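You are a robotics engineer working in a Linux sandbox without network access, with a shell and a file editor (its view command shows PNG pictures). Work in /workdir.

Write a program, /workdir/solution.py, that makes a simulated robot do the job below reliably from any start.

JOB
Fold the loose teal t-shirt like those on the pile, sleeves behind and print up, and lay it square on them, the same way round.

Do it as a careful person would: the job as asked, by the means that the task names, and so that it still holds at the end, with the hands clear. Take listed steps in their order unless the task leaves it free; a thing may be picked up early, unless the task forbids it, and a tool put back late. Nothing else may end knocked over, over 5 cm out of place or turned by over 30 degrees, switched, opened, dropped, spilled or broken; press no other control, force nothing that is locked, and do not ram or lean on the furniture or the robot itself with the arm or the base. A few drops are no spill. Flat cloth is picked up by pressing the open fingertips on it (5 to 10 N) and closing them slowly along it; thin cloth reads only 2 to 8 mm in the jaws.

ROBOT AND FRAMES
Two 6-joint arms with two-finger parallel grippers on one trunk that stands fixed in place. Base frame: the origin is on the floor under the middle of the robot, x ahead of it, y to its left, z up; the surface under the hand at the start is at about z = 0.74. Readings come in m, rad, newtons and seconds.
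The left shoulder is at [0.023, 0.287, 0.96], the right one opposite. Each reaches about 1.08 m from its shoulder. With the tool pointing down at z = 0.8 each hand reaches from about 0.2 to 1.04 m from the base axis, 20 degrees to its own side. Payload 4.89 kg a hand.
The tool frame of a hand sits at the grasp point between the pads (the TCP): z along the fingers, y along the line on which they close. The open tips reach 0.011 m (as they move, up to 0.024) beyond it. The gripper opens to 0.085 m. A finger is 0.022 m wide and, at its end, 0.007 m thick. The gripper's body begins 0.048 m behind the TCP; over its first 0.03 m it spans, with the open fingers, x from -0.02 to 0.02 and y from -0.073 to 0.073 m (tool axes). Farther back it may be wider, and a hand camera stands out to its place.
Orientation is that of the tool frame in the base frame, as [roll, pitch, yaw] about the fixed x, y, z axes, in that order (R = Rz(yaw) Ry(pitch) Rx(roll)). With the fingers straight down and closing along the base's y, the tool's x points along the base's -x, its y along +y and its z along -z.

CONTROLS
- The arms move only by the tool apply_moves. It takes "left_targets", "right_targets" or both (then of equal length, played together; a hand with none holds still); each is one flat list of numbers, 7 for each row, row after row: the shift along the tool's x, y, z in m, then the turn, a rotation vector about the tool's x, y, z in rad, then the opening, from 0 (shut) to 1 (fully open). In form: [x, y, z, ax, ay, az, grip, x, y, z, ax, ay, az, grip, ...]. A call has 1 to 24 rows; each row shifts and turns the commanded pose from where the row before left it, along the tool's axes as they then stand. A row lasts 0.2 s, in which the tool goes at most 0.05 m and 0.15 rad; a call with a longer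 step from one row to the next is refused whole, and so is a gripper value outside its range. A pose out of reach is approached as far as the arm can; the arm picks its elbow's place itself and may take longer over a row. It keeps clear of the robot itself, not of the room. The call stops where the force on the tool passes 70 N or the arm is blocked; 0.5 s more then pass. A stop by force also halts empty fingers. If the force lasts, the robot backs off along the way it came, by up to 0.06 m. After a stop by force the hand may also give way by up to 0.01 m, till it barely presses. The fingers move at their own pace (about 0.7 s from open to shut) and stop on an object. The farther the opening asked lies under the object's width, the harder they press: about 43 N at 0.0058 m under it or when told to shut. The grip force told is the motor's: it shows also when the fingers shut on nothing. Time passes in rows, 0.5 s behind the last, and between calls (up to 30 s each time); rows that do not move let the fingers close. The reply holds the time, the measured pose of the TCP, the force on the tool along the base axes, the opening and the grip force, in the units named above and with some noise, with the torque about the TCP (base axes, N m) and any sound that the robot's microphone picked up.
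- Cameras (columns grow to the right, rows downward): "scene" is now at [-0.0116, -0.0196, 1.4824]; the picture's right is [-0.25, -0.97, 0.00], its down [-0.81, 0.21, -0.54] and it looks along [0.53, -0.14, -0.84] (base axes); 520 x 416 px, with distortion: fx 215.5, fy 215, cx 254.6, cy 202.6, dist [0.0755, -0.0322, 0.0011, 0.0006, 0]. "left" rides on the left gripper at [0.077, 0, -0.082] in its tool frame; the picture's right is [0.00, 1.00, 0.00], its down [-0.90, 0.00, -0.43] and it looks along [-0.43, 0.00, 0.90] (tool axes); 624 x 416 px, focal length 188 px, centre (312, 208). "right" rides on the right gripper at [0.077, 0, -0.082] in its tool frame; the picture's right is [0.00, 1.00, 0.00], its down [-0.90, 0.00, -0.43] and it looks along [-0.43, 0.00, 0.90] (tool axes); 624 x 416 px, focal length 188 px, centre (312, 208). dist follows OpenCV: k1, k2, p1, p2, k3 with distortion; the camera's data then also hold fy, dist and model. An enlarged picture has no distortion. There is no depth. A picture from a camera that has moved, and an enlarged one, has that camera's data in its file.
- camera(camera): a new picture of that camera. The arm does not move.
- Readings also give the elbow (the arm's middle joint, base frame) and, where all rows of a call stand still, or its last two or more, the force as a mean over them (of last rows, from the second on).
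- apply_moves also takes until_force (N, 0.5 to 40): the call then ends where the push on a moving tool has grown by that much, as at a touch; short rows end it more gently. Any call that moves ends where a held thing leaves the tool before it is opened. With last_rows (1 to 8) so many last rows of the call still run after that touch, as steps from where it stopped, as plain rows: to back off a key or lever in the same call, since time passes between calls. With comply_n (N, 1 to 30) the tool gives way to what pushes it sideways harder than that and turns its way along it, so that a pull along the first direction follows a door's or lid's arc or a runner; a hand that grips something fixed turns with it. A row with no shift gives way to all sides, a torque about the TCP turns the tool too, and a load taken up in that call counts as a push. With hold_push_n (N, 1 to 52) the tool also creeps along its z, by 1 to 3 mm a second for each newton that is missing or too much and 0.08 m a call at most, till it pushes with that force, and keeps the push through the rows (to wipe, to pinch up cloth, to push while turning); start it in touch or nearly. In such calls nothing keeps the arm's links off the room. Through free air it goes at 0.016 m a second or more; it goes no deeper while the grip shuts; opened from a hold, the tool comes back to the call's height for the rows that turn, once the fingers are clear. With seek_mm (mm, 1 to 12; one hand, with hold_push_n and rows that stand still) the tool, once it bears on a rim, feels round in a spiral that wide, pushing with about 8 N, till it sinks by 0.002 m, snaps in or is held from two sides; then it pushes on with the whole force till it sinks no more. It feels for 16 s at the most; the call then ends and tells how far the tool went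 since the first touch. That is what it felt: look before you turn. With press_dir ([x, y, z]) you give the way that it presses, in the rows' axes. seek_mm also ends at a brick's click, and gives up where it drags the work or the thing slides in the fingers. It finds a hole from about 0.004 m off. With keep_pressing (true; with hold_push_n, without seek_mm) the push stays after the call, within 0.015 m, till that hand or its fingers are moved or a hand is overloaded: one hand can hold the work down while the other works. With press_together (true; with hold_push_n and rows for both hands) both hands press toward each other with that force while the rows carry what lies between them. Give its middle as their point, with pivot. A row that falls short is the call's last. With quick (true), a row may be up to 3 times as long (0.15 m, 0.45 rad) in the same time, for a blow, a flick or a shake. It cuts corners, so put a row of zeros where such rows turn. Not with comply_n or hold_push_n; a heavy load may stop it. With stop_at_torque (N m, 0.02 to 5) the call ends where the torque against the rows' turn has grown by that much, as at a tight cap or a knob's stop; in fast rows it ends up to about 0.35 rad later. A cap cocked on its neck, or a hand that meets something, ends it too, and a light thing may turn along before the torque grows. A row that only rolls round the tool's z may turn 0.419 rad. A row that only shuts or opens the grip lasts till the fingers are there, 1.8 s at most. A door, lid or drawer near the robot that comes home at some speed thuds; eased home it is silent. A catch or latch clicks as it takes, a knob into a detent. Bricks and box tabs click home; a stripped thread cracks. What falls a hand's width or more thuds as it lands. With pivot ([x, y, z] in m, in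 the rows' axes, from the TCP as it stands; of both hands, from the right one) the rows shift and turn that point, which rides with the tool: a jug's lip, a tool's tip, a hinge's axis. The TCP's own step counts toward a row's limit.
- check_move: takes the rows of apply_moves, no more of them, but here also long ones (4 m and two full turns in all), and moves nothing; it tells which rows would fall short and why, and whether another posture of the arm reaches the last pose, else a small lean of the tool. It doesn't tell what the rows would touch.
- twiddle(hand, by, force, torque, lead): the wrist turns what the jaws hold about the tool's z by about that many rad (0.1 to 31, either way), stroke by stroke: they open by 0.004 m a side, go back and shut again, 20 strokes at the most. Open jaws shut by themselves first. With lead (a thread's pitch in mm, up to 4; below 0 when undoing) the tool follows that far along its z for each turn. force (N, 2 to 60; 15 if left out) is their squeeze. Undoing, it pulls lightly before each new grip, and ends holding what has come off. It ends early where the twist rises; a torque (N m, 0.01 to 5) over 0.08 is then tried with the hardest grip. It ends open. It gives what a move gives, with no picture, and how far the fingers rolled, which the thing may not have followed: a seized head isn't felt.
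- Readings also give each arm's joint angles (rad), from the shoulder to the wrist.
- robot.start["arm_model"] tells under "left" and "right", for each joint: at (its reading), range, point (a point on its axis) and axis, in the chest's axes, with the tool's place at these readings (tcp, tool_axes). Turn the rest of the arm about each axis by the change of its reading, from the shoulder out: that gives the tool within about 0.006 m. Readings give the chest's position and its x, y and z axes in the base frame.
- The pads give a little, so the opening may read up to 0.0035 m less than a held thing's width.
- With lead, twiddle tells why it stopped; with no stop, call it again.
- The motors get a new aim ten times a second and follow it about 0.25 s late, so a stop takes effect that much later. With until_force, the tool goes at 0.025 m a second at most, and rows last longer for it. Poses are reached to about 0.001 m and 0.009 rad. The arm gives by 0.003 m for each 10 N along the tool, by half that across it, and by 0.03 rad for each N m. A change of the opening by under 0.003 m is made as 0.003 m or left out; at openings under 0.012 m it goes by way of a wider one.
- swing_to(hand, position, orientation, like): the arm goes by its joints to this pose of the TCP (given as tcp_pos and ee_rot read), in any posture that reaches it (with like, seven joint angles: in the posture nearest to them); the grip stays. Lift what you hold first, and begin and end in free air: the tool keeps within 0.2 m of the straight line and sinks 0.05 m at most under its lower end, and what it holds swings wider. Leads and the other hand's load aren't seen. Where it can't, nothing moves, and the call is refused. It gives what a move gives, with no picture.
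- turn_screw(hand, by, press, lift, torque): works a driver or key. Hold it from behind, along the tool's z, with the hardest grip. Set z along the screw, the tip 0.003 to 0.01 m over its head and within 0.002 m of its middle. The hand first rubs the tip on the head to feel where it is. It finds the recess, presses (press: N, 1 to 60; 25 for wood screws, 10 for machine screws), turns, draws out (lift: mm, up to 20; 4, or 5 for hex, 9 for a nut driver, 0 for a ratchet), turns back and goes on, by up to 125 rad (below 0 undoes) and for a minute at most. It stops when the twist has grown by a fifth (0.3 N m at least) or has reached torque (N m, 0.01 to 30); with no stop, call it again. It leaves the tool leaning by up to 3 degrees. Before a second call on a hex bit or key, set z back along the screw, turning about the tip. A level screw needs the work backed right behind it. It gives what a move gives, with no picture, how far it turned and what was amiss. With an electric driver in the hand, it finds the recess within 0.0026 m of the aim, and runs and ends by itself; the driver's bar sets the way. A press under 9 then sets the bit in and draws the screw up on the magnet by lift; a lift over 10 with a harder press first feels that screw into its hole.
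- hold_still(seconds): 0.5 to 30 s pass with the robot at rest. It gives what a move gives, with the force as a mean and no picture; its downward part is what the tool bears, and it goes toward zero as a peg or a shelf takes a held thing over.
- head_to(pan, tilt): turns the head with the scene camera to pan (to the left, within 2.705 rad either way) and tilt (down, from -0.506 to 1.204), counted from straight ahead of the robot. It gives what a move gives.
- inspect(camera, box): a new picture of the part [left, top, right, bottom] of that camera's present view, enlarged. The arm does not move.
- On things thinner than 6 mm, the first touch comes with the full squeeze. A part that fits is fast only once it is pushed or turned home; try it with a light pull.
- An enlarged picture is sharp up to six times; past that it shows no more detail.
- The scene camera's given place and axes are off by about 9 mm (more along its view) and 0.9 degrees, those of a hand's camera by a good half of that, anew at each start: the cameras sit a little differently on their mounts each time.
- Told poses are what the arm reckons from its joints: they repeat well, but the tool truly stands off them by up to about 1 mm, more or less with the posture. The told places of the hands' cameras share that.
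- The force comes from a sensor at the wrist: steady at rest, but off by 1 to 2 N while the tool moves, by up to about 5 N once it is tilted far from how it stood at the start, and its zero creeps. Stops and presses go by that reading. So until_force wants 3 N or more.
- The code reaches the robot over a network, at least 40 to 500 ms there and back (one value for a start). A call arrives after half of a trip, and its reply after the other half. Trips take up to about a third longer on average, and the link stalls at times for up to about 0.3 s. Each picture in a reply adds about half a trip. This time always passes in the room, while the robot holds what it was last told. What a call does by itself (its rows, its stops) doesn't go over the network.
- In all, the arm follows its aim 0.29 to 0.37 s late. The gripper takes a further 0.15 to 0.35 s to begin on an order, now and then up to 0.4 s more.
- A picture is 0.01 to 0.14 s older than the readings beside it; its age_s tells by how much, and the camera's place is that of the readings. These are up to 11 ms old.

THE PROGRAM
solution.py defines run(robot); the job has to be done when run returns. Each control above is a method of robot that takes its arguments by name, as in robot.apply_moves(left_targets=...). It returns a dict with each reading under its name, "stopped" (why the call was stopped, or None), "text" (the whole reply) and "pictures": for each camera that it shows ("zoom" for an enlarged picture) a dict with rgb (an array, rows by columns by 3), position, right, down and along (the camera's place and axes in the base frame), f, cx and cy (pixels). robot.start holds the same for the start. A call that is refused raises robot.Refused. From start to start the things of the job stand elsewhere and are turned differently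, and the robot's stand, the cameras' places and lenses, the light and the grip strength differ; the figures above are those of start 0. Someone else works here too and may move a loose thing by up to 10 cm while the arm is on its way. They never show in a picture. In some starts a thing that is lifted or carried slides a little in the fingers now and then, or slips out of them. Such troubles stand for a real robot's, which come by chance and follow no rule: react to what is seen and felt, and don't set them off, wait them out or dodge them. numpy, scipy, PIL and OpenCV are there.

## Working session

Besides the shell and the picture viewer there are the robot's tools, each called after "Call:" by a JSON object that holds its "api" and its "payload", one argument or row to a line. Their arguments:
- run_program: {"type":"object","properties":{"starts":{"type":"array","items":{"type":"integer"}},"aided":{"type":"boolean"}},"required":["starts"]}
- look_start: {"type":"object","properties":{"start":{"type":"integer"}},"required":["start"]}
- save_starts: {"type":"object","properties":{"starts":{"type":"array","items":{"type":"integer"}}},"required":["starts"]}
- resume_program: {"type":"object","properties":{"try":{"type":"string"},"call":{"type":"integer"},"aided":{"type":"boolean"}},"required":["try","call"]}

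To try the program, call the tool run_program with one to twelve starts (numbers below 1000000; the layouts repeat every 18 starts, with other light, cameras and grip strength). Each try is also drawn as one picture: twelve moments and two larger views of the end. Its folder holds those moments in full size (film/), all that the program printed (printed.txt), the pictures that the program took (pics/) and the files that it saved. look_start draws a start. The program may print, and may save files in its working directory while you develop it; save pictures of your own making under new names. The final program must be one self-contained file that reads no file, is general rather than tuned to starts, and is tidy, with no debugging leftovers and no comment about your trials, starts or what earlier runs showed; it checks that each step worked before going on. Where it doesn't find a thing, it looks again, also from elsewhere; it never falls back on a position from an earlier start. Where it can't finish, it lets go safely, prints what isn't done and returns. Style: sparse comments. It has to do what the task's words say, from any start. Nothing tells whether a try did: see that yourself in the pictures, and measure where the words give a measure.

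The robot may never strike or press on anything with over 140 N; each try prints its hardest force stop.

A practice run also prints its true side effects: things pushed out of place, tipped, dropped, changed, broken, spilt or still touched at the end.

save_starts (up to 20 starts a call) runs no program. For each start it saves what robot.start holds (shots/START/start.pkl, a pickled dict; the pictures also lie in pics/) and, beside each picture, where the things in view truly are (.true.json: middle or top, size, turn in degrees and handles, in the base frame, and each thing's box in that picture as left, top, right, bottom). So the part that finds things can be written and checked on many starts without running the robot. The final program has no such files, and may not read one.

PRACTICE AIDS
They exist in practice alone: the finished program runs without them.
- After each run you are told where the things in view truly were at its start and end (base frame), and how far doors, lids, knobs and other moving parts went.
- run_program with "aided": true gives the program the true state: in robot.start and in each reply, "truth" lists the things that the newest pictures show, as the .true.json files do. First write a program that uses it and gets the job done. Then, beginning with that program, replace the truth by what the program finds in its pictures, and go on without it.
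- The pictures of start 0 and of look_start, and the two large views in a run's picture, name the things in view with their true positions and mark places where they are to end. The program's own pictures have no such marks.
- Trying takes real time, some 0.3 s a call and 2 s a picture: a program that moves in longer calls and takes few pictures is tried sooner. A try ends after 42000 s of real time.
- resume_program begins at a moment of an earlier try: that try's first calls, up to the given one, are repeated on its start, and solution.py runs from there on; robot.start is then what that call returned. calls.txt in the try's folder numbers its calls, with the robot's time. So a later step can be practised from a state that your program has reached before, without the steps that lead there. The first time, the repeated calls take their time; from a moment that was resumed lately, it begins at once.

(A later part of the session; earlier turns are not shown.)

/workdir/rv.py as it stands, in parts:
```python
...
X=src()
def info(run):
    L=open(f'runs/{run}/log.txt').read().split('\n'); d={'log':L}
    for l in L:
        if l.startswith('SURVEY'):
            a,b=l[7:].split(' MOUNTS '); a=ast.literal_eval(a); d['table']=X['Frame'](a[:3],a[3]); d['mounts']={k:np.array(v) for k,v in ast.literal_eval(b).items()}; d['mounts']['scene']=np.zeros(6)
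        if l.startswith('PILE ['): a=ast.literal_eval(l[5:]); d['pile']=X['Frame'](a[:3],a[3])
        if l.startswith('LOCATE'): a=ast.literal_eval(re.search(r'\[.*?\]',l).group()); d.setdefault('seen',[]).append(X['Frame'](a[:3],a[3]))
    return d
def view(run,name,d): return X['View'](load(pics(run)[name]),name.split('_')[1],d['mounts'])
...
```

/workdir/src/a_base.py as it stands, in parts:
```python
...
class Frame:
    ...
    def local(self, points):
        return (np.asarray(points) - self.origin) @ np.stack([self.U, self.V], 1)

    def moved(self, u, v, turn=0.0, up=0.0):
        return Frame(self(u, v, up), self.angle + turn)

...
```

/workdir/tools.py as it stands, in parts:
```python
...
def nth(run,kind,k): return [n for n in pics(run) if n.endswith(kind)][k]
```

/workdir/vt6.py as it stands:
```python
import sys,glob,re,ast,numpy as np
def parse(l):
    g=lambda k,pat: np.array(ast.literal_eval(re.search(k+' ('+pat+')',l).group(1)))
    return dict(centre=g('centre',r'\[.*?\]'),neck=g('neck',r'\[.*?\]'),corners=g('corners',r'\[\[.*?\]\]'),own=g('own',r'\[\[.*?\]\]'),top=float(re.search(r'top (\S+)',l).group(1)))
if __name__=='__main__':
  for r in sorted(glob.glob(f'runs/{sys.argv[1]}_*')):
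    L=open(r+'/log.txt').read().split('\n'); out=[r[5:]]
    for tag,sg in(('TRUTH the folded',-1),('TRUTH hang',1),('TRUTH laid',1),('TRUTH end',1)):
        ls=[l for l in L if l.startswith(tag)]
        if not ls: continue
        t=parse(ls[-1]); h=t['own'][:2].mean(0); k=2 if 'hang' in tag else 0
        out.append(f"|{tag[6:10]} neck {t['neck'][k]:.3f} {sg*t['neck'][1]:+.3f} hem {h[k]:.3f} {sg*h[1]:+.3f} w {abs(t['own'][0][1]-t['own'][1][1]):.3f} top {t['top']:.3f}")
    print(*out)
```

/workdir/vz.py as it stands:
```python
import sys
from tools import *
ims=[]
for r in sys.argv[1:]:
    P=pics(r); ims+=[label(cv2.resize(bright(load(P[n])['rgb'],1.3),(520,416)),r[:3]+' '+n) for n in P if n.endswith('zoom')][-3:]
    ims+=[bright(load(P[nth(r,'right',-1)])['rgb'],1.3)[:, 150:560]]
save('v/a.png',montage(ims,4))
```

```bash
cd /workdir; cat runs/017_start126/log.txt | cut -c1-300; python vz.py 017_start126
```

```text
   leans 0.177 0.229 [[70.0, -35.0], [20.0, 0.0]] 0.073
   leans 0.074 0.229 [[60.0, -35.0], [20.0, 0.0]] 0.008
   leans 0.064 0.229 [[60.0, -35.0], [20.0, 0.0]] 0.001
   leans 0.0 0.0 [[10.0, -0.0], [0.0, 0.0]] 0.0
  1 t=138.8 carry<bring_over | l z=1.0502 F=[2.7, 1.8, -1.1] w=0.006 | r z=1.0655 F=[-0.2, 0.8, 1.4] w=0.0084 
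  2 pic left look<pile_unmoved<bring_over
  3 pic right look<pile_unmoved<bring_over
   fit pile_unmoved<bring_over share 0.54 moved 0.0106
UNMOVED True
TRUTH over centre [0.067, 0.002, 0.148] top 0.265 neck [0.079, 0.003, 0.024] corners [[0.017, -0.066, 0.043], [0.074, -0.097, 0.064], [0.128, 0.081, 0.044], [0.054, 0.096, 0.241]] own [[0.06, 0.052, 0.017], [0.068, -0.05, 0.028], [0.066, 0.049, 0.113], [0.073, -0.036, 0.099]]
   leans 0.035 0.144 [[50.0, -28.0], [10.0, 0.0]] 0.0
   leans -0.085 0.018 [[20.0, -14.0], [10.0, 0.0]] 0.0
   leans -0.12 0.025 [[10.0, -14.0], [10.0, 0.0]] 0.0
  4 t=143.4 lay_down | l z=0.8423 F=[2.2, 0.4, 1.7] w=0.006 | r z=0.8454 F=[0.6, 0.1, 1.2] w=0.0084 
  5 pic scene lay_down
  6 pic scene lay_down
TRUTH laid centre [0.001, 0.002, 0.014] top 0.044 neck [0.122, -0.001, -0.003] corners [[-0.085, -0.095, 0.018], [0.11, -0.103, 0.002], [0.122, 0.094, 0.006], [-0.083, 0.102, 0.02]] own [[0.101, 0.057, 0.007], [0.108, -0.053, 0.008], [0.038, 0.044, 0.019], [0.042, -0.036, 0.009]]
  7 t=145.0 lay_down | l z=0.8441 F=[1.6, 0.7, -0.7] w=0.03 | r z=0.8477 F=[0.5, -0.5, 1.0] w=0.0304 
  8 t=146.8 lay_down | l z=0.8453 F=[0.7, 0.8, -0.1] w=0.03 | r z=0.8474 F=[0.5, -0.6, 1.0] w=0.0304 
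  9 t=149.8 lay_down | l z=0.9724 F=[0.4, 0.0, 0.1] w=0.0852 | r z=0.9078 F=[-0.1, -0.8, 0.6] w=0.0304 
  10 t=151.8 look_at_pile<check<check | r z=1.0639 F=[-0.1, 0.1, 1.1] w=0.0852 
  11 pic right look<look_at_pile<check<check
   fit check<check share 1.0 moved 0.0193
  12 pic scene check
TRUTH end centre [-0.002, 0.002, 0.013] top 0.036 neck [0.121, -0.002, -0.002] corners [[-0.111, -0.092, 0.02], [0.108, -0.104, 0.001], [0.121, 0.093, 0.006], [-0.11, 0.093, 0.016]] own [[0.101, 0.057, 0.007], [0.108, -0.055, 0.008], [0.037, 0.044, 0.019], [0.041, -0.036, 0.009]]
PILE true in mine [0.0007, -0.0003] 0.5
```

View /workdir/v/a.png

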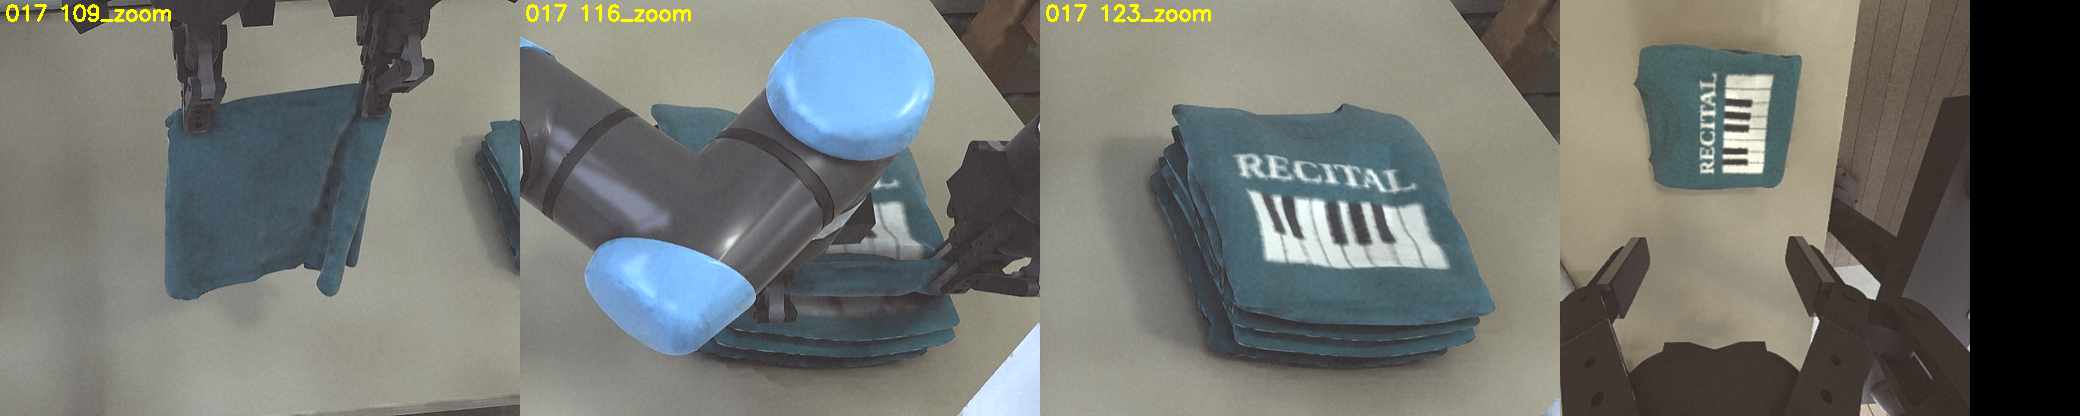

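```bash
cd /workdir; cat > vt7.py <<'E'
from rv import *
from vt6 import parse
for r in [f'012_start{s}' for s in (120,123,126,128,129,133,134,135,136,137)]+[f'009_start{s}' for s in (104,105,108,109,110,114,116,117)]:
    d=info(r); v=view(r,nth(r,'right',-1),d); t=parse([l for l in d['log'] if l.startswith('TRUTH end')][0])
    top=d['pile'].moved(0,0,up=.025)
    F,sh=X['fit']([v],X['border'](X['PRINT']),top,(.025,.01))
    c=top.local(F(-.058,0)); S=X['silhouette']([v],top)
    print(r,round(sh,2),c.round(3),round(np.degrees(F.angle-top.angle),1),'centre',t['centre'][:2],'neck',t['neck'][:2],'sil',S.min(0).round(3),S.max(0).round(3))
E
python vt7.py
```

```text
012_start120 1.0 [-0.052 -0.   ] 1.3 centre [-0.01   0.002] neck [0.114 0.006] sil [-0.12  -0.102] [0.116 0.104]
012_start123 1.0 [-0.052 -0.005] -3.1 centre [-0.007 -0.004] neck [ 0.114 -0.009] sil [-0.12  -0.114] [0.124 0.098]
012_start126 1.0 [-0.046  0.001] -1.4 centre [-0.009 -0.   ] neck [ 0.076 -0.005] sil [-0.114 -0.104] [0.102 0.096]
012_start128 1.0 [-0.044 -0.006] -4.1 centre [-0.006 -0.004] neck [ 0.118 -0.017] sil [-0.118 -0.108] [0.12 0.1 ]
012_start129 0.92 [-0.046 -0.   ] 1.3 centre [-0.01  -0.002] neck [ 0.113 -0.005] sil [-0.116 -0.108] [0.112 0.096]
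012_start133 1.0 [-0.051  0.001] 2.3 centre [-0.006  0.003] neck [0.114 0.005] sil [-0.114 -0.1  ] [0.124 0.106]
012_start134 1.0 [-0.062 -0.004] 2.3 centre [-0.011 -0.001] neck [ 0.111 -0.003] sil [-0.118 -0.098] [0.118 0.096]
012_start135 0.98 [-0.047 -0.002] -3.1 centre [-0.004 -0.   ] neck [ 0.117 -0.013] sil [-0.116 -0.11 ] [0.12  0.102]
012_start136 1.0 [-0.054  0.001] 3.0 centre [-0.007  0.002] neck [0.113 0.006] sil [-0.118 -0.104] [0.118 0.11 ]
012_start137 1.0 [-0.047  0.003] 3.6 centre [-0.007  0.004] neck [0.117 0.008] sil [-0.116 -0.1  ] [0.12  0.112]
009_start104 0.88 [-0.056 -0.003] 0.9 centre [-0.018 -0.002] neck [ 0.104 -0.007] sil [-0.124 -0.11 ] [0.108 0.102]
009_start105 1.0 [-0.06  -0.001] 1.8 centre [-0.013 -0.004] neck [ 0.103 -0.009] sil [-0.12  -0.112] [0.11  0.094]
009_start108 1.0 [-0.057  0.001] -1.5 centre [-0.018  0.002] neck [ 0.098 -0.006] sil [-0.12  -0.104] [0.106 0.106]
009_start109 1.0 [-0.043 -0.002] -3.0 centre [-0.001 -0.001] neck [ 0.123 -0.01 ] sil [-0.114 -0.106] [0.124 0.108]
009_start110 1.0 [-0.051 -0.008] -1.2 centre [-0.008 -0.   ] neck [ 0.113 -0.013] sil [-0.116 -0.108] [0.118 0.108]
009_start114 1.0 [-0.052  0.   ] 3.4 centre [-0.017  0.   ] neck [0.107 0.004] sil [-0.122 -0.1  ] [0.11  0.102]
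009_start116 0.96 [-0.052  0.004] 4.4 centre [-0.01   0.006] neck [0.109 0.018] sil [-0.122 -0.104] [0.118 0.12 ]
009_start117 1.0 [-0.047 -0.005] -0.3 centre [-0.011 -0.001] neck [ 0.115 -0.007] sil [-0.118 -0.104] [0.114 0.104]
```

```bash
cd /workdir && ls && cat build.sh && wc -l src/*.py && cat src/a_base.py src/b_arms.py
```

```text
__pycache__
build.sh
exp
kin.py
mkres.py
mock.py
mock2.py
pics
runs
rv.py
shots
solution.py
src
src_v9
start0
tools.py
v
vt1.py
vt2.py
vt3.py
vt4.py
vt5.py
vt6.py
vt7.py
vz.py
#!/bin/sh
# build.sh [dev file]
cd /workdir; cat src/a_base.py src/b_arms.py src/c_eyes.py src/d_job.py $1 > solution.py
   87 src/a_base.py
  174 src/b_arms.py
  157 src/c_eyes.py
  339 src/d_job.py
  127 src/z_dev.py
  884 total
"""Folds the loose t-shirt and lays it on the pile.

The shirt lies print down. Both sides are folded over its back, then the hem up to the collar. One hand turns the
packet round on the table; both take it by its fold, let it hang and lay it print up on the pile.
"""
from collections import namedtuple

import cv2
import numpy as np
from scipy.optimize import least_squares
from scipy.spatial.transform import Rotation as Rot

SIDE = {"left": 1, "right": -1}
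Z = np.array([0.0, 0.0, 1.0])
DOWN = Rot.from_matrix([[-1, 0, 0], [0, 1, 0], [0, 0, -1]])
OPEN = 0.085
GIVE = 0.0003  # m per N along the tool

CREASE = 0.099  # the side folds lie this far from the middle
SPREAD = 0.076  # and each hand this far, when both hold an end
BITE = 0.04  # of the packet's fold, gathered into the jaws
HALF_LENGTH = 0.122  # of a folded shirt
HANG = 2 * HALF_LENGTH - BITE + 0.005  # how far it hangs below the hands
LANDING = HALF_LENGTH + 0.055  # its end comes down this far beyond the pile's middle, so that it is drawn taut

# Patterns in m: u runs toward the collar, v to the left; outlines go counter-clockwise, holes clockwise.
NECK = [(0.23, 0.085), (0.247, 0.058), (0.235, 0.03), (0.231, 0)]
FLAT_HALF = [(-0.25, 0.1815), (0.046, 0.1815), (0.028, 0.22), (0.13, 0.283), (0.202, 0.162)] + NECK
FOLDED_HALF = [(-0.25, CREASE - 0.011), (0.224, CREASE)] + NECK


def pattern(right, left):
    return [np.array([(u, -v) for u, v in right] + left[-2::-1])]


SHIRT, HALF_FOLDED, STRIP = pattern(FLAT_HALF, FLAT_HALF), pattern(FLAT_HALF, FOLDED_HALF), pattern(FOLDED_HALF, FOLDED_HALF)
PACKET = [np.array([(-1, -1), (1, -1), (1, 1), (-1, 1)]) * (HALF_LENGTH, CREASE)]
PILE = [np.array([(-0.108, -0.093), (-0.02, -0.103), (0.085, -0.102), (0.104, -0.08), (0.11, 0.08), (0.083, 0.097),
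                  (-0.02, 0.097), (-0.104, 0.088), (-0.115, -0.02)]),
        np.array([(-0.099, -0.064), (-0.099, 0.075), (-0.028, 0.075), (-0.028, -0.064)])]
PRINT = [np.array([(-0.094, -0.071), (-0.094, 0.071), (-0.022, 0.071), (-0.022, -0.071)])]


class GiveUp(Exception):
    pass


def wrap(angle):
    return (angle + np.pi) % (2 * np.pi) - np.pi


def unit(vector):
    return vector / np.linalg.norm(vector)


class Frame:
    """A place and heading; called with (u, v, height) it gives the point in the base frame."""

    def __init__(self, origin, angle):
        self.origin = np.array(origin, float)
        self.angle = wrap(angle)
        self.U = np.array([np.cos(angle), np.sin(angle), 0.0])
        self.V = np.cross(Z, self.U)

    def __call__(self, u, v, height=0.0):
        return self.origin + np.multiply.outer(u, self.U) + np.multiply.outer(v, self.V) + height * Z

    def local(self, points):
        return (np.asarray(points) - self.origin) @ np.stack([self.U, self.V], 1)

    def moved(self, u, v, turn=0.0, up=0.0):
        return Frame(self(u, v, up), self.angle + turn)

    def at_level(self, z):
        return self.moved(0, 0, up=z - self.origin[2])

    def toward(self, other, share):
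        return Frame(self.origin + share * (other.origin - self.origin), self.angle + share * wrap(other.angle - self.angle))

    def distance(self, other):
        """About how far a point of a shirt moves from one frame to the other."""
        return np.hypot(*self.local(other.origin)) + 0.12 * abs(wrap(other.angle - self.angle))

    def tool(self, yaw=0.0, lean_u=0.0, lean_v=0.0):
        """Fingers down and closing along v at yaw 0; they lean toward +u and +v by the angles given."""
        return (Rot.from_rotvec(-self.V * lean_u) * Rot.from_rotvec(self.U * lean_v)
                * Rot.from_rotvec(Z * (self.angle + yaw)) * DOWN)


class Pose(namedtuple("Pose", "tip rot width")):
    """A hand, placed by the point midway between its fingers' ends."""

    def tcp(self):
        return self.tip - self.rot.apply([0, 0, np.sqrt(0.0568 ** 2 - (self.width / 2 - 0.0054) ** 2) - 0.032])

    def toward(self, other, share):
        turn = Rot.from_rotvec(share * (self.rot.inv() * other.rot).as_rotvec())
        return Pose(self.tip + share * (other.tip - self.tip), self.rot * turn, self.width + share * (other.width - self.width))

    def rows_to(self, other, stride):
        return max(np.linalg.norm(other.tcp() - self.tcp()) / stride, (self.rot.inv() * other.rot).magnitude() / 0.145)


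def shifted(poses, by):
    """The poses moved by one vector, or by one for each hand."""
    return {hand: pose._replace(tip=pose.tip + (by[hand] if isinstance(by, dict) else by)) for hand, pose in poses.items()}


def opened(poses, width):
    return {hand: pose._replace(width=width) for hand, pose in poses.items()}


def shoulder(hand):
    return np.array([0.06, 0.42 * SIDE[hand], 0.96])


def links(hand, pose):
    """How much reach the arm has to spare, and its links as capsules (end, end, radius)."""
    side, base, tcp = SIDE[hand], shoulder(hand), pose.tcp()
    x, y, z = pose.rot.as_matrix().T
    wrist3 = tcp - 0.242 * z
    dx, dy, _ = wrist3 - base
    pan = np.arctan2(dy, dx) + side * np.arcsin(0.127 / max(np.hypot(dx, dy), 0.127))
    ahead = np.array([np.cos(pan), np.sin(pan), 0])
    out = side * np.cross(Z, ahead)
    across = unit(side * np.cross(z, out))
    wrist2 = wrist3 - 0.1 * across
    wrist1 = wrist2 + 0.127 * out
    span = np.linalg.norm(wrist1 - base)
    rise = (np.arctan2(wrist1[2] - base[2], (wrist1 - base) @ ahead)
            + np.arccos(np.clip((0.425 ** 2 + span ** 2 - 0.392 ** 2) / (0.85 * span), -1, 1)))
    elbow = base + 0.425 * (ahead * np.cos(rise) + Z * np.sin(rise))
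    roll = wrap(np.arctan2(-y @ across, -x @ across) - 0.6) + 0.6
    knuckle = y * (0.02 + 0.4 * pose.width)
    spare = min(0.817 - span, span - 0.125, np.hypot(dx, dy) - 0.175, 0.1 * (3.0 - rise), 0.1 * (3.05 - roll))
    return spare, [(base - 0.138 * out, elbow - 0.138 * out, 0.095), (elbow, wrist1, 0.04), (wrist1, wrist2, 0.04),
                   (wrist2, wrist3, 0.043), (wrist3 - 0.02 * z, tcp - 0.09 * z, 0.04),
                   (tcp + 0.077 * x - 0.095 * z, tcp + 0.04 * x - 0.11 * z, 0.025),
                   (tcp - 0.06 * z - knuckle, tcp - 0.06 * z + knuckle, 0.018)]


def clearance(left, right):
    (a0, a1, a_radius), (b0, b1, b_radius) = ([np.array(part) for part in zip(*arm)] for arm in (left, right))
    points = a0[:, None, None] + np.linspace(0, 1, 10)[:, None, None] * (a1 - a0)[:, None, None] - b0
    axes = b1 - b0
    along = np.clip((points * axes).sum(-1) / (axes * axes).sum(-1), 0, 1)
    return (np.linalg.norm(points - along[..., None] * axes, axis=-1).min(1) - a_radius[:, None] - b_radius).min()


def in_reach(hand, pose):
    """The pose, with the fingers leaning away from the shoulder if the arm is too short for it otherwise."""
    axis = unit(np.cross(pose.tip - shoulder(hand), Z))
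    leaning = [pose._replace(rot=Rot.from_rotvec(axis * angle) * pose.rot) for angle in np.arange(0, 0.9, 0.04)]
    return next((p for p in leaning if links(hand, p)[0] > 0.008), pose)


def abreast(frame, u, height, width=0.0, leans=((0, 0), (0, 0)), spread=SPREAD):
    """Both hands side by side, closing along u, with their cameras outward."""
    return {hand: Pose(frame(u, side * spread, height), frame.tool(-side * np.pi / 2, *lean), width)
            for (hand, side), lean in zip(SIDE.items(), leans)}


def best_leans(frame, u, height, wanted=0.0):
    """The leans nearest to the wanted one that keep both hands in reach and the arms apart, and by how much they fail."""
    options = {hand: [] for hand in SIDE}
    for lean_u in np.radians(np.arange(-40, 71, 10)):
        for inward in np.radians(np.arange(0, 36, 7)):
            leans = (lean_u, -inward), (lean_u, inward)
            for (hand, pose), lean in zip(abreast(frame, u, height, 0.02, leans).items(), leans):
                spare, capsules = links(hand, pose)
                short = max(0, 0.012 - spare)
                options[hand].append((abs(lean_u - wanted) + 1.5 * inward + 200 * short, short, lean, capsules))
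    pairs = []
    for left in sorted(options["left"])[:20]:
        for right in sorted(options["right"])[:20]:
            tight = max(0, 0.03 - clearance(left[3], right[3]))
            pairs.append((left[0] + right[0] + 200 * tight, (left[2], right[2]), left[1] + right[1] + tight))
    _, leans, short = min(pairs)
    return np.array(leans), short


class Arms:
    def __init__(self, robot):
        self.robot, self.state = robot, robot.start
        self.aim = {hand: self.measured(hand, min(OPEN, self.width(hand))) for hand in SIDE}

    def width(self, hand):
        return self.state[hand + "_gripper_width"]

    def push(self, hand):
        return self.state[hand + "_ft_force"][2]

    def measured(self, hand, width):
        at_origin = Pose(np.zeros(3), Rot.from_euler("xyz", self.state[hand + "_ee_rot"]), width)
        return at_origin._replace(tip=self.state[hand + "_tcp_pos"] - at_origin.tcp())

    def rows(self, steps, stride):
        """The steps cut into rows that are short enough, each with the number of its step."""
        rows, now = [], self.aim
        for number, step in steps:
            count = 1 + int(max(now[hand].rows_to(pose, stride) for hand, pose in step.items()))
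            rows += [(number, {**now, **{hand: now[hand].toward(pose, (k + 1) / count) for hand, pose in step.items()}})
                     for k in range(count)]
            now = rows[-1][1]
        return rows

    def send(self, hands, rows, options):
        targets = {}
        for hand in hands:
            numbers = []
            for _, row in rows:
                back, pose = self.aim[hand].rot.inv(), row[hand]
                numbers += [*back.apply(pose.tcp() - self.aim[hand].tcp()), *(back * pose.rot).as_rotvec(),
                            np.clip(pose.width / OPEN, 0, 1)]
                self.aim = {**self.aim, hand: pose}
            targets[hand + "_targets"] = [float(x) for x in numbers]
        self.state = self.robot.apply_moves(**targets, **options)

    def move(self, *steps, stride=0.046, watched=0, exact=True, **options):
        """Goes through the steps, each a dict of poses by hand; unless `exact`, only as far as the arms can.

        If cloth slips out in one of the first `watched` steps, it ends there and gives that step's number."""
        hands = {hand for step in steps for hand in step}
        rows, detours = self.rows(enumerate(steps), stride), 0
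        while rows:
            sent, rows = rows[:24], rows[24:]
            self.send(hands, sent, options)
            stopped = self.state["stopped"]

            def miss(row):
                return max(self.measured(hand, row[hand].width).rows_to(row[hand], 0.03) for hand in hands)

            if not stopped and not options and miss(self.aim) < 0.45:
                continue
            last = int(np.argmin([miss(row) for _, row in sent])) if stopped or not options else -1
            self.aim = {**self.aim, **{hand: self.measured(hand, sent[last][1][hand].width) for hand in hands}}
            slipped = stopped and "left the tool" in stopped
            if slipped and sent[last][0] < watched:
                return sent[last][0]
            detours += not options
            if stopped and not slipped or detours > 4:
                if exact:
                    raise GiveUp(f"an arm can't go on ({stopped or 'out of reach'})")
                break
            rows = self.rows((sent[last + 2:] if not options else []) + rows, stride)
        return None

    def touch(self, hand, pose, depth):
        """Lowers the hand from the pose till it meets cloth; gives that height."""
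        self.move({hand: pose})
        self.move(shifted({hand: pose}, -depth * Z), stride=0.002, exact=False, until_force=3)
        found, level = self.state["stopped"], self.aim[hand].tip[2]
        self.move({hand: pose})
        return level if found else None

    def press(self, steps, force):
        """Goes down through the steps; gives the shift that each hand needs to press with this force or a little more."""
        free = {hand: self.push(hand) for hand in steps[-1]}
        self.move(*steps)
        felt = {hand: self.push(hand) - free[hand] for hand in free}
        return {hand: -Z * GIVE * np.clip(np.clip(f, force, 2.3 * force) - f, -6, 6) for hand, f in felt.items()}
```

```bash
cd /workdir && cat src/c_eyes.py
```

```text
class View:
    """A picture with its camera, which is corrected by the mounting error in `mounts`."""

    def __init__(self, picture, name, mounts):
        self.picture, self.name, self.mounts = picture, name, mounts
        self.axes = np.array([picture["right"], picture["down"], picture["along"]], float).T
        self.focal = np.array([picture["f"], picture.get("fy", picture["f"])], float)
        self.centre = np.array([picture["cx"], picture["cy"]], float)
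        self.dist = np.array(picture.get("dist", [0] * 5), float)
        rgb = cv2.GaussianBlur(picture["rgb"].astype(np.float32), (0, 0), 0.7) + 1
        self.colours = np.dstack([rgb[..., 0], rgb[..., 1:].mean(-1)])
        if name in SIDE:
            self.colours[int(self.centre[1] + 0.075 * self.focal[1]):] = np.nan  # the fingers show below this row

    def camera(self):
        error = self.mounts[self.name]
        return self.picture["position"] + self.axes @ error[:3], self.axes @ Rot.from_rotvec(error[3:]).as_matrix()

    def rays(self, points):
        place, axes = self.camera()
        d = (points - place) @ axes
        return d / np.where(d[..., 2:] > 0.02, d[..., 2:], np.nan)

    def on_plane(self, rays, z):
        place, axes = self.camera()
        d = rays @ axes.T
        return place + d * (z - place[2]) / d[..., 2:]

    def sample(self, points):
        """Red and blue-green at a grid of points; NaN where they aren't seen."""
        x, y, _ = np.moveaxis(self.rays(points), -1, 0)
        k1, k2, p1, p2, k3 = self.dist
        r2 = np.where(x * x + y * y < 4, x * x + y * y, np.nan)
        gain = 1 + r2 * (k1 + r2 * (k2 + r2 * k3))
        bent = np.dstack([x * gain + 2 * p1 * x * y + p2 * (r2 + 2 * x * x), y * gain + 2 * p2 * x * y + p1 * (r2 + 2 * y * y)])
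        pixels = np.nan_to_num(bent * self.focal + self.centre - 0.5, nan=-9).astype(np.float32)
        return cv2.remap(self.colours, pixels, None, cv2.INTER_LINEAR, borderValue=(np.nan, np.nan))


def tealness(colours):
    return np.log(colours[..., 1] / colours[..., 0])


def paint(shape, us, vs):
    """The shape as a mask over the grid us x vs."""
    step = us[1] - us[0]
    polygons = [np.round((p[:, ::-1] - [vs[0], us[0]]) / step * 16).astype(np.int32) for p in shape]
    return cv2.fillPoly(np.zeros((len(us), len(vs)), np.uint8), polygons, 1, shift=4)


def grow(mask, cells):
    return cv2.dilate(mask, cv2.getStructuringElement(cv2.MORPH_ELLIPSE, (2 * cells + 1, 2 * cells + 1)))


def teal_map(views, points):
    """How much more teal than the table each point of a grid is; NaN where no view shows it."""
    total, count = 0, 0
    for view in views:
        colours = view.sample(points)
        teal = tealness(colours)
        seen = np.isfinite(teal)
        if seen.any():
            dark = colours[..., 0] < 0.55 * np.percentile(colours[seen, 0], 85)  # the arms' blue caps are lighter
            teal = dark * np.clip(teal - np.percentile(teal[seen], 25), 0, 0.35)
        total, count = total + np.nan_to_num(teal), count + seen
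    return total / np.where(count, count, np.nan)


def search(views, shape, area, spans=(0.15, 0.15), turn=np.pi, avoid=None):
    """Where around a frame the shape stands out best as teal, apart from the (frame, shape) to avoid; None if nowhere."""
    step = 0.006
    radius = np.hypot(*shape[0].T).max() + 0.03
    cells = np.arange(-int(radius / step), int(radius / step) + 1) * step
    us, vs = (np.arange(-span - radius, span + radius, step) for span in spans)
    points = area(*np.meshgrid(us, vs, indexing="ij"))
    teal = np.nan_to_num(teal_map(views, points) - 0.1).astype(np.float32)
    if avoid:
        place, (outline, *_) = avoid
        teal[grow(paint([area.local(place(*outline.T))], us, vs), 8) > 0] = -0.1
    best, contrast = None, 0.11
    for angle in np.arange(-turn, turn, 0.05):
        c, s = np.cos(angle), np.sin(angle)
        inside = paint([p @ [[c, s], [-s, c]] for p in shape], cells, cells)
        ring = grow(inside, 4) - inside
        score = cv2.matchTemplate(teal, (inside / inside.sum() - ring / ring.sum()).astype(np.float32), cv2.TM_CCORR)
        i, j = np.unravel_index(score.argmax(), score.shape)
        if score[i, j] > contrast:
            best, contrast = area.moved(us[i] - cells[0], vs[j] - cells[0], angle), score[i, j]
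    return best


def silhouette(views, frame):
    """The points (u, v) of the patch of teal that lies around the frame's origin."""
    grid = np.stack(np.meshgrid(*[np.arange(-0.33, 0.331, 0.002)] * 2, indexing="ij"), -1)
    teal = teal_map(views, frame(grid[..., 0], grid[..., 1])) > 0.2
    _, labels = cv2.connectedComponents(cv2.morphologyEx(teal.astype(np.uint8), cv2.MORPH_OPEN, np.ones((3, 3))))
    return grid[np.isin(labels, labels[(np.abs(grid) < 0.06).all(-1)]) & (labels > 0)]


def border(shape, whole=True):
    """Points along the shape's edges, with their outward normals; unless whole, none at the collar's end."""
    points, normals = [], []
    for polygon in shape:
        for a, b in zip(polygon, np.roll(polygon, -1, 0)):
            du, dv = unit(b - a)
            if whole or dv < 0.7:
                for along in np.arange(0.008, np.linalg.norm(b - a) - 0.007, 0.008):
                    points.append(a + along * np.array([du, dv]))
                    normals.append((dv, -du))
    return np.array(points), np.array(normals)


def edges(view, frame, points, normals, span):
    """How far along each normal the teal ends; NaN where no such edge shows within the span."""
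    offsets = np.arange(-span - 0.008, span + 0.0085, 0.001)
    line = points[:, None] + offsets[:, None] * normals[:, None]
    colours = view.sample(frame(line[..., 0], line[..., 1]))
    teal = tealness(colours)
    found = np.full(len(points), np.nan)
    for i in np.flatnonzero(np.isfinite(teal).all(1)):
        drop = np.correlate(teal[i], np.r_[np.ones(8), 0, -np.ones(8)] / 8, "valid")
        k = drop.argmax()
        inner, outer = colours[i, k:k + 3].mean(0), colours[i, k + 14:k + 17].mean(0)
        if tealness(inner) - tealness(outer) > 0.2 and 0 < k < len(drop) - 1 and outer.sum() > 0.7 * inner.sum():
            share = colours[i, k:k + 17] @ [-outer[1], outer[0]] / (inner @ [-outer[1], outer[0]])
            found[i] = offsets[k] + 0.001 * (np.clip(share, -0.2, 1.2).sum() - 0.5)
    return found


def fit(views, outline, frame, spans=(0.02, 0.01), calibrate=False):
    """Moves the frame till the outline lies on the edges seen; gives it and the share of edges that agree.

    With `calibrate` the cameras' mounting errors are fitted as well."""
    points, normals = outline
    mounts = views[0].mounts
    names = sorted({view.name for view in views}) if calibrate else []
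    for span in spans:
        seen = []
        for view in views:
            offsets = edges(view, frame, points, normals, span)
            ok = np.isfinite(offsets)
            seen.append((view, view.rays(frame(*(points[ok] + offsets[ok, None] * normals[ok]).T)), points[ok], normals[ok]))

        def misses(x):
            mounts.update(zip(names, x[3:].reshape(-1, 6)))
            guess = frame.moved(*x[:3])
            return np.concatenate([((guess.local(v.on_plane(r, frame.origin[2])) - p) * n).sum(1) for v, r, p, n in seen]
                                  + [x[:3] * 0.01, x[3:] * np.tile([0.15] * 3 + [0.1] * 3, len(names))])

        x = np.concatenate([np.zeros(3)] + [mounts[name] for name in names])
        x = least_squares(misses, x, loss="soft_l1", f_scale=0.001, x_scale=0.01).x
        agree = (np.abs(misses(x)[:-len(x)]) < 0.8 * span).sum()
        frame = frame.moved(*x[:3])
    in_view = sum(np.isfinite(view.sample(frame(points[:, :1], points[:, 1:]))).all(-1).sum() for view in views)
    return frame, agree / max(in_view, 12)
```

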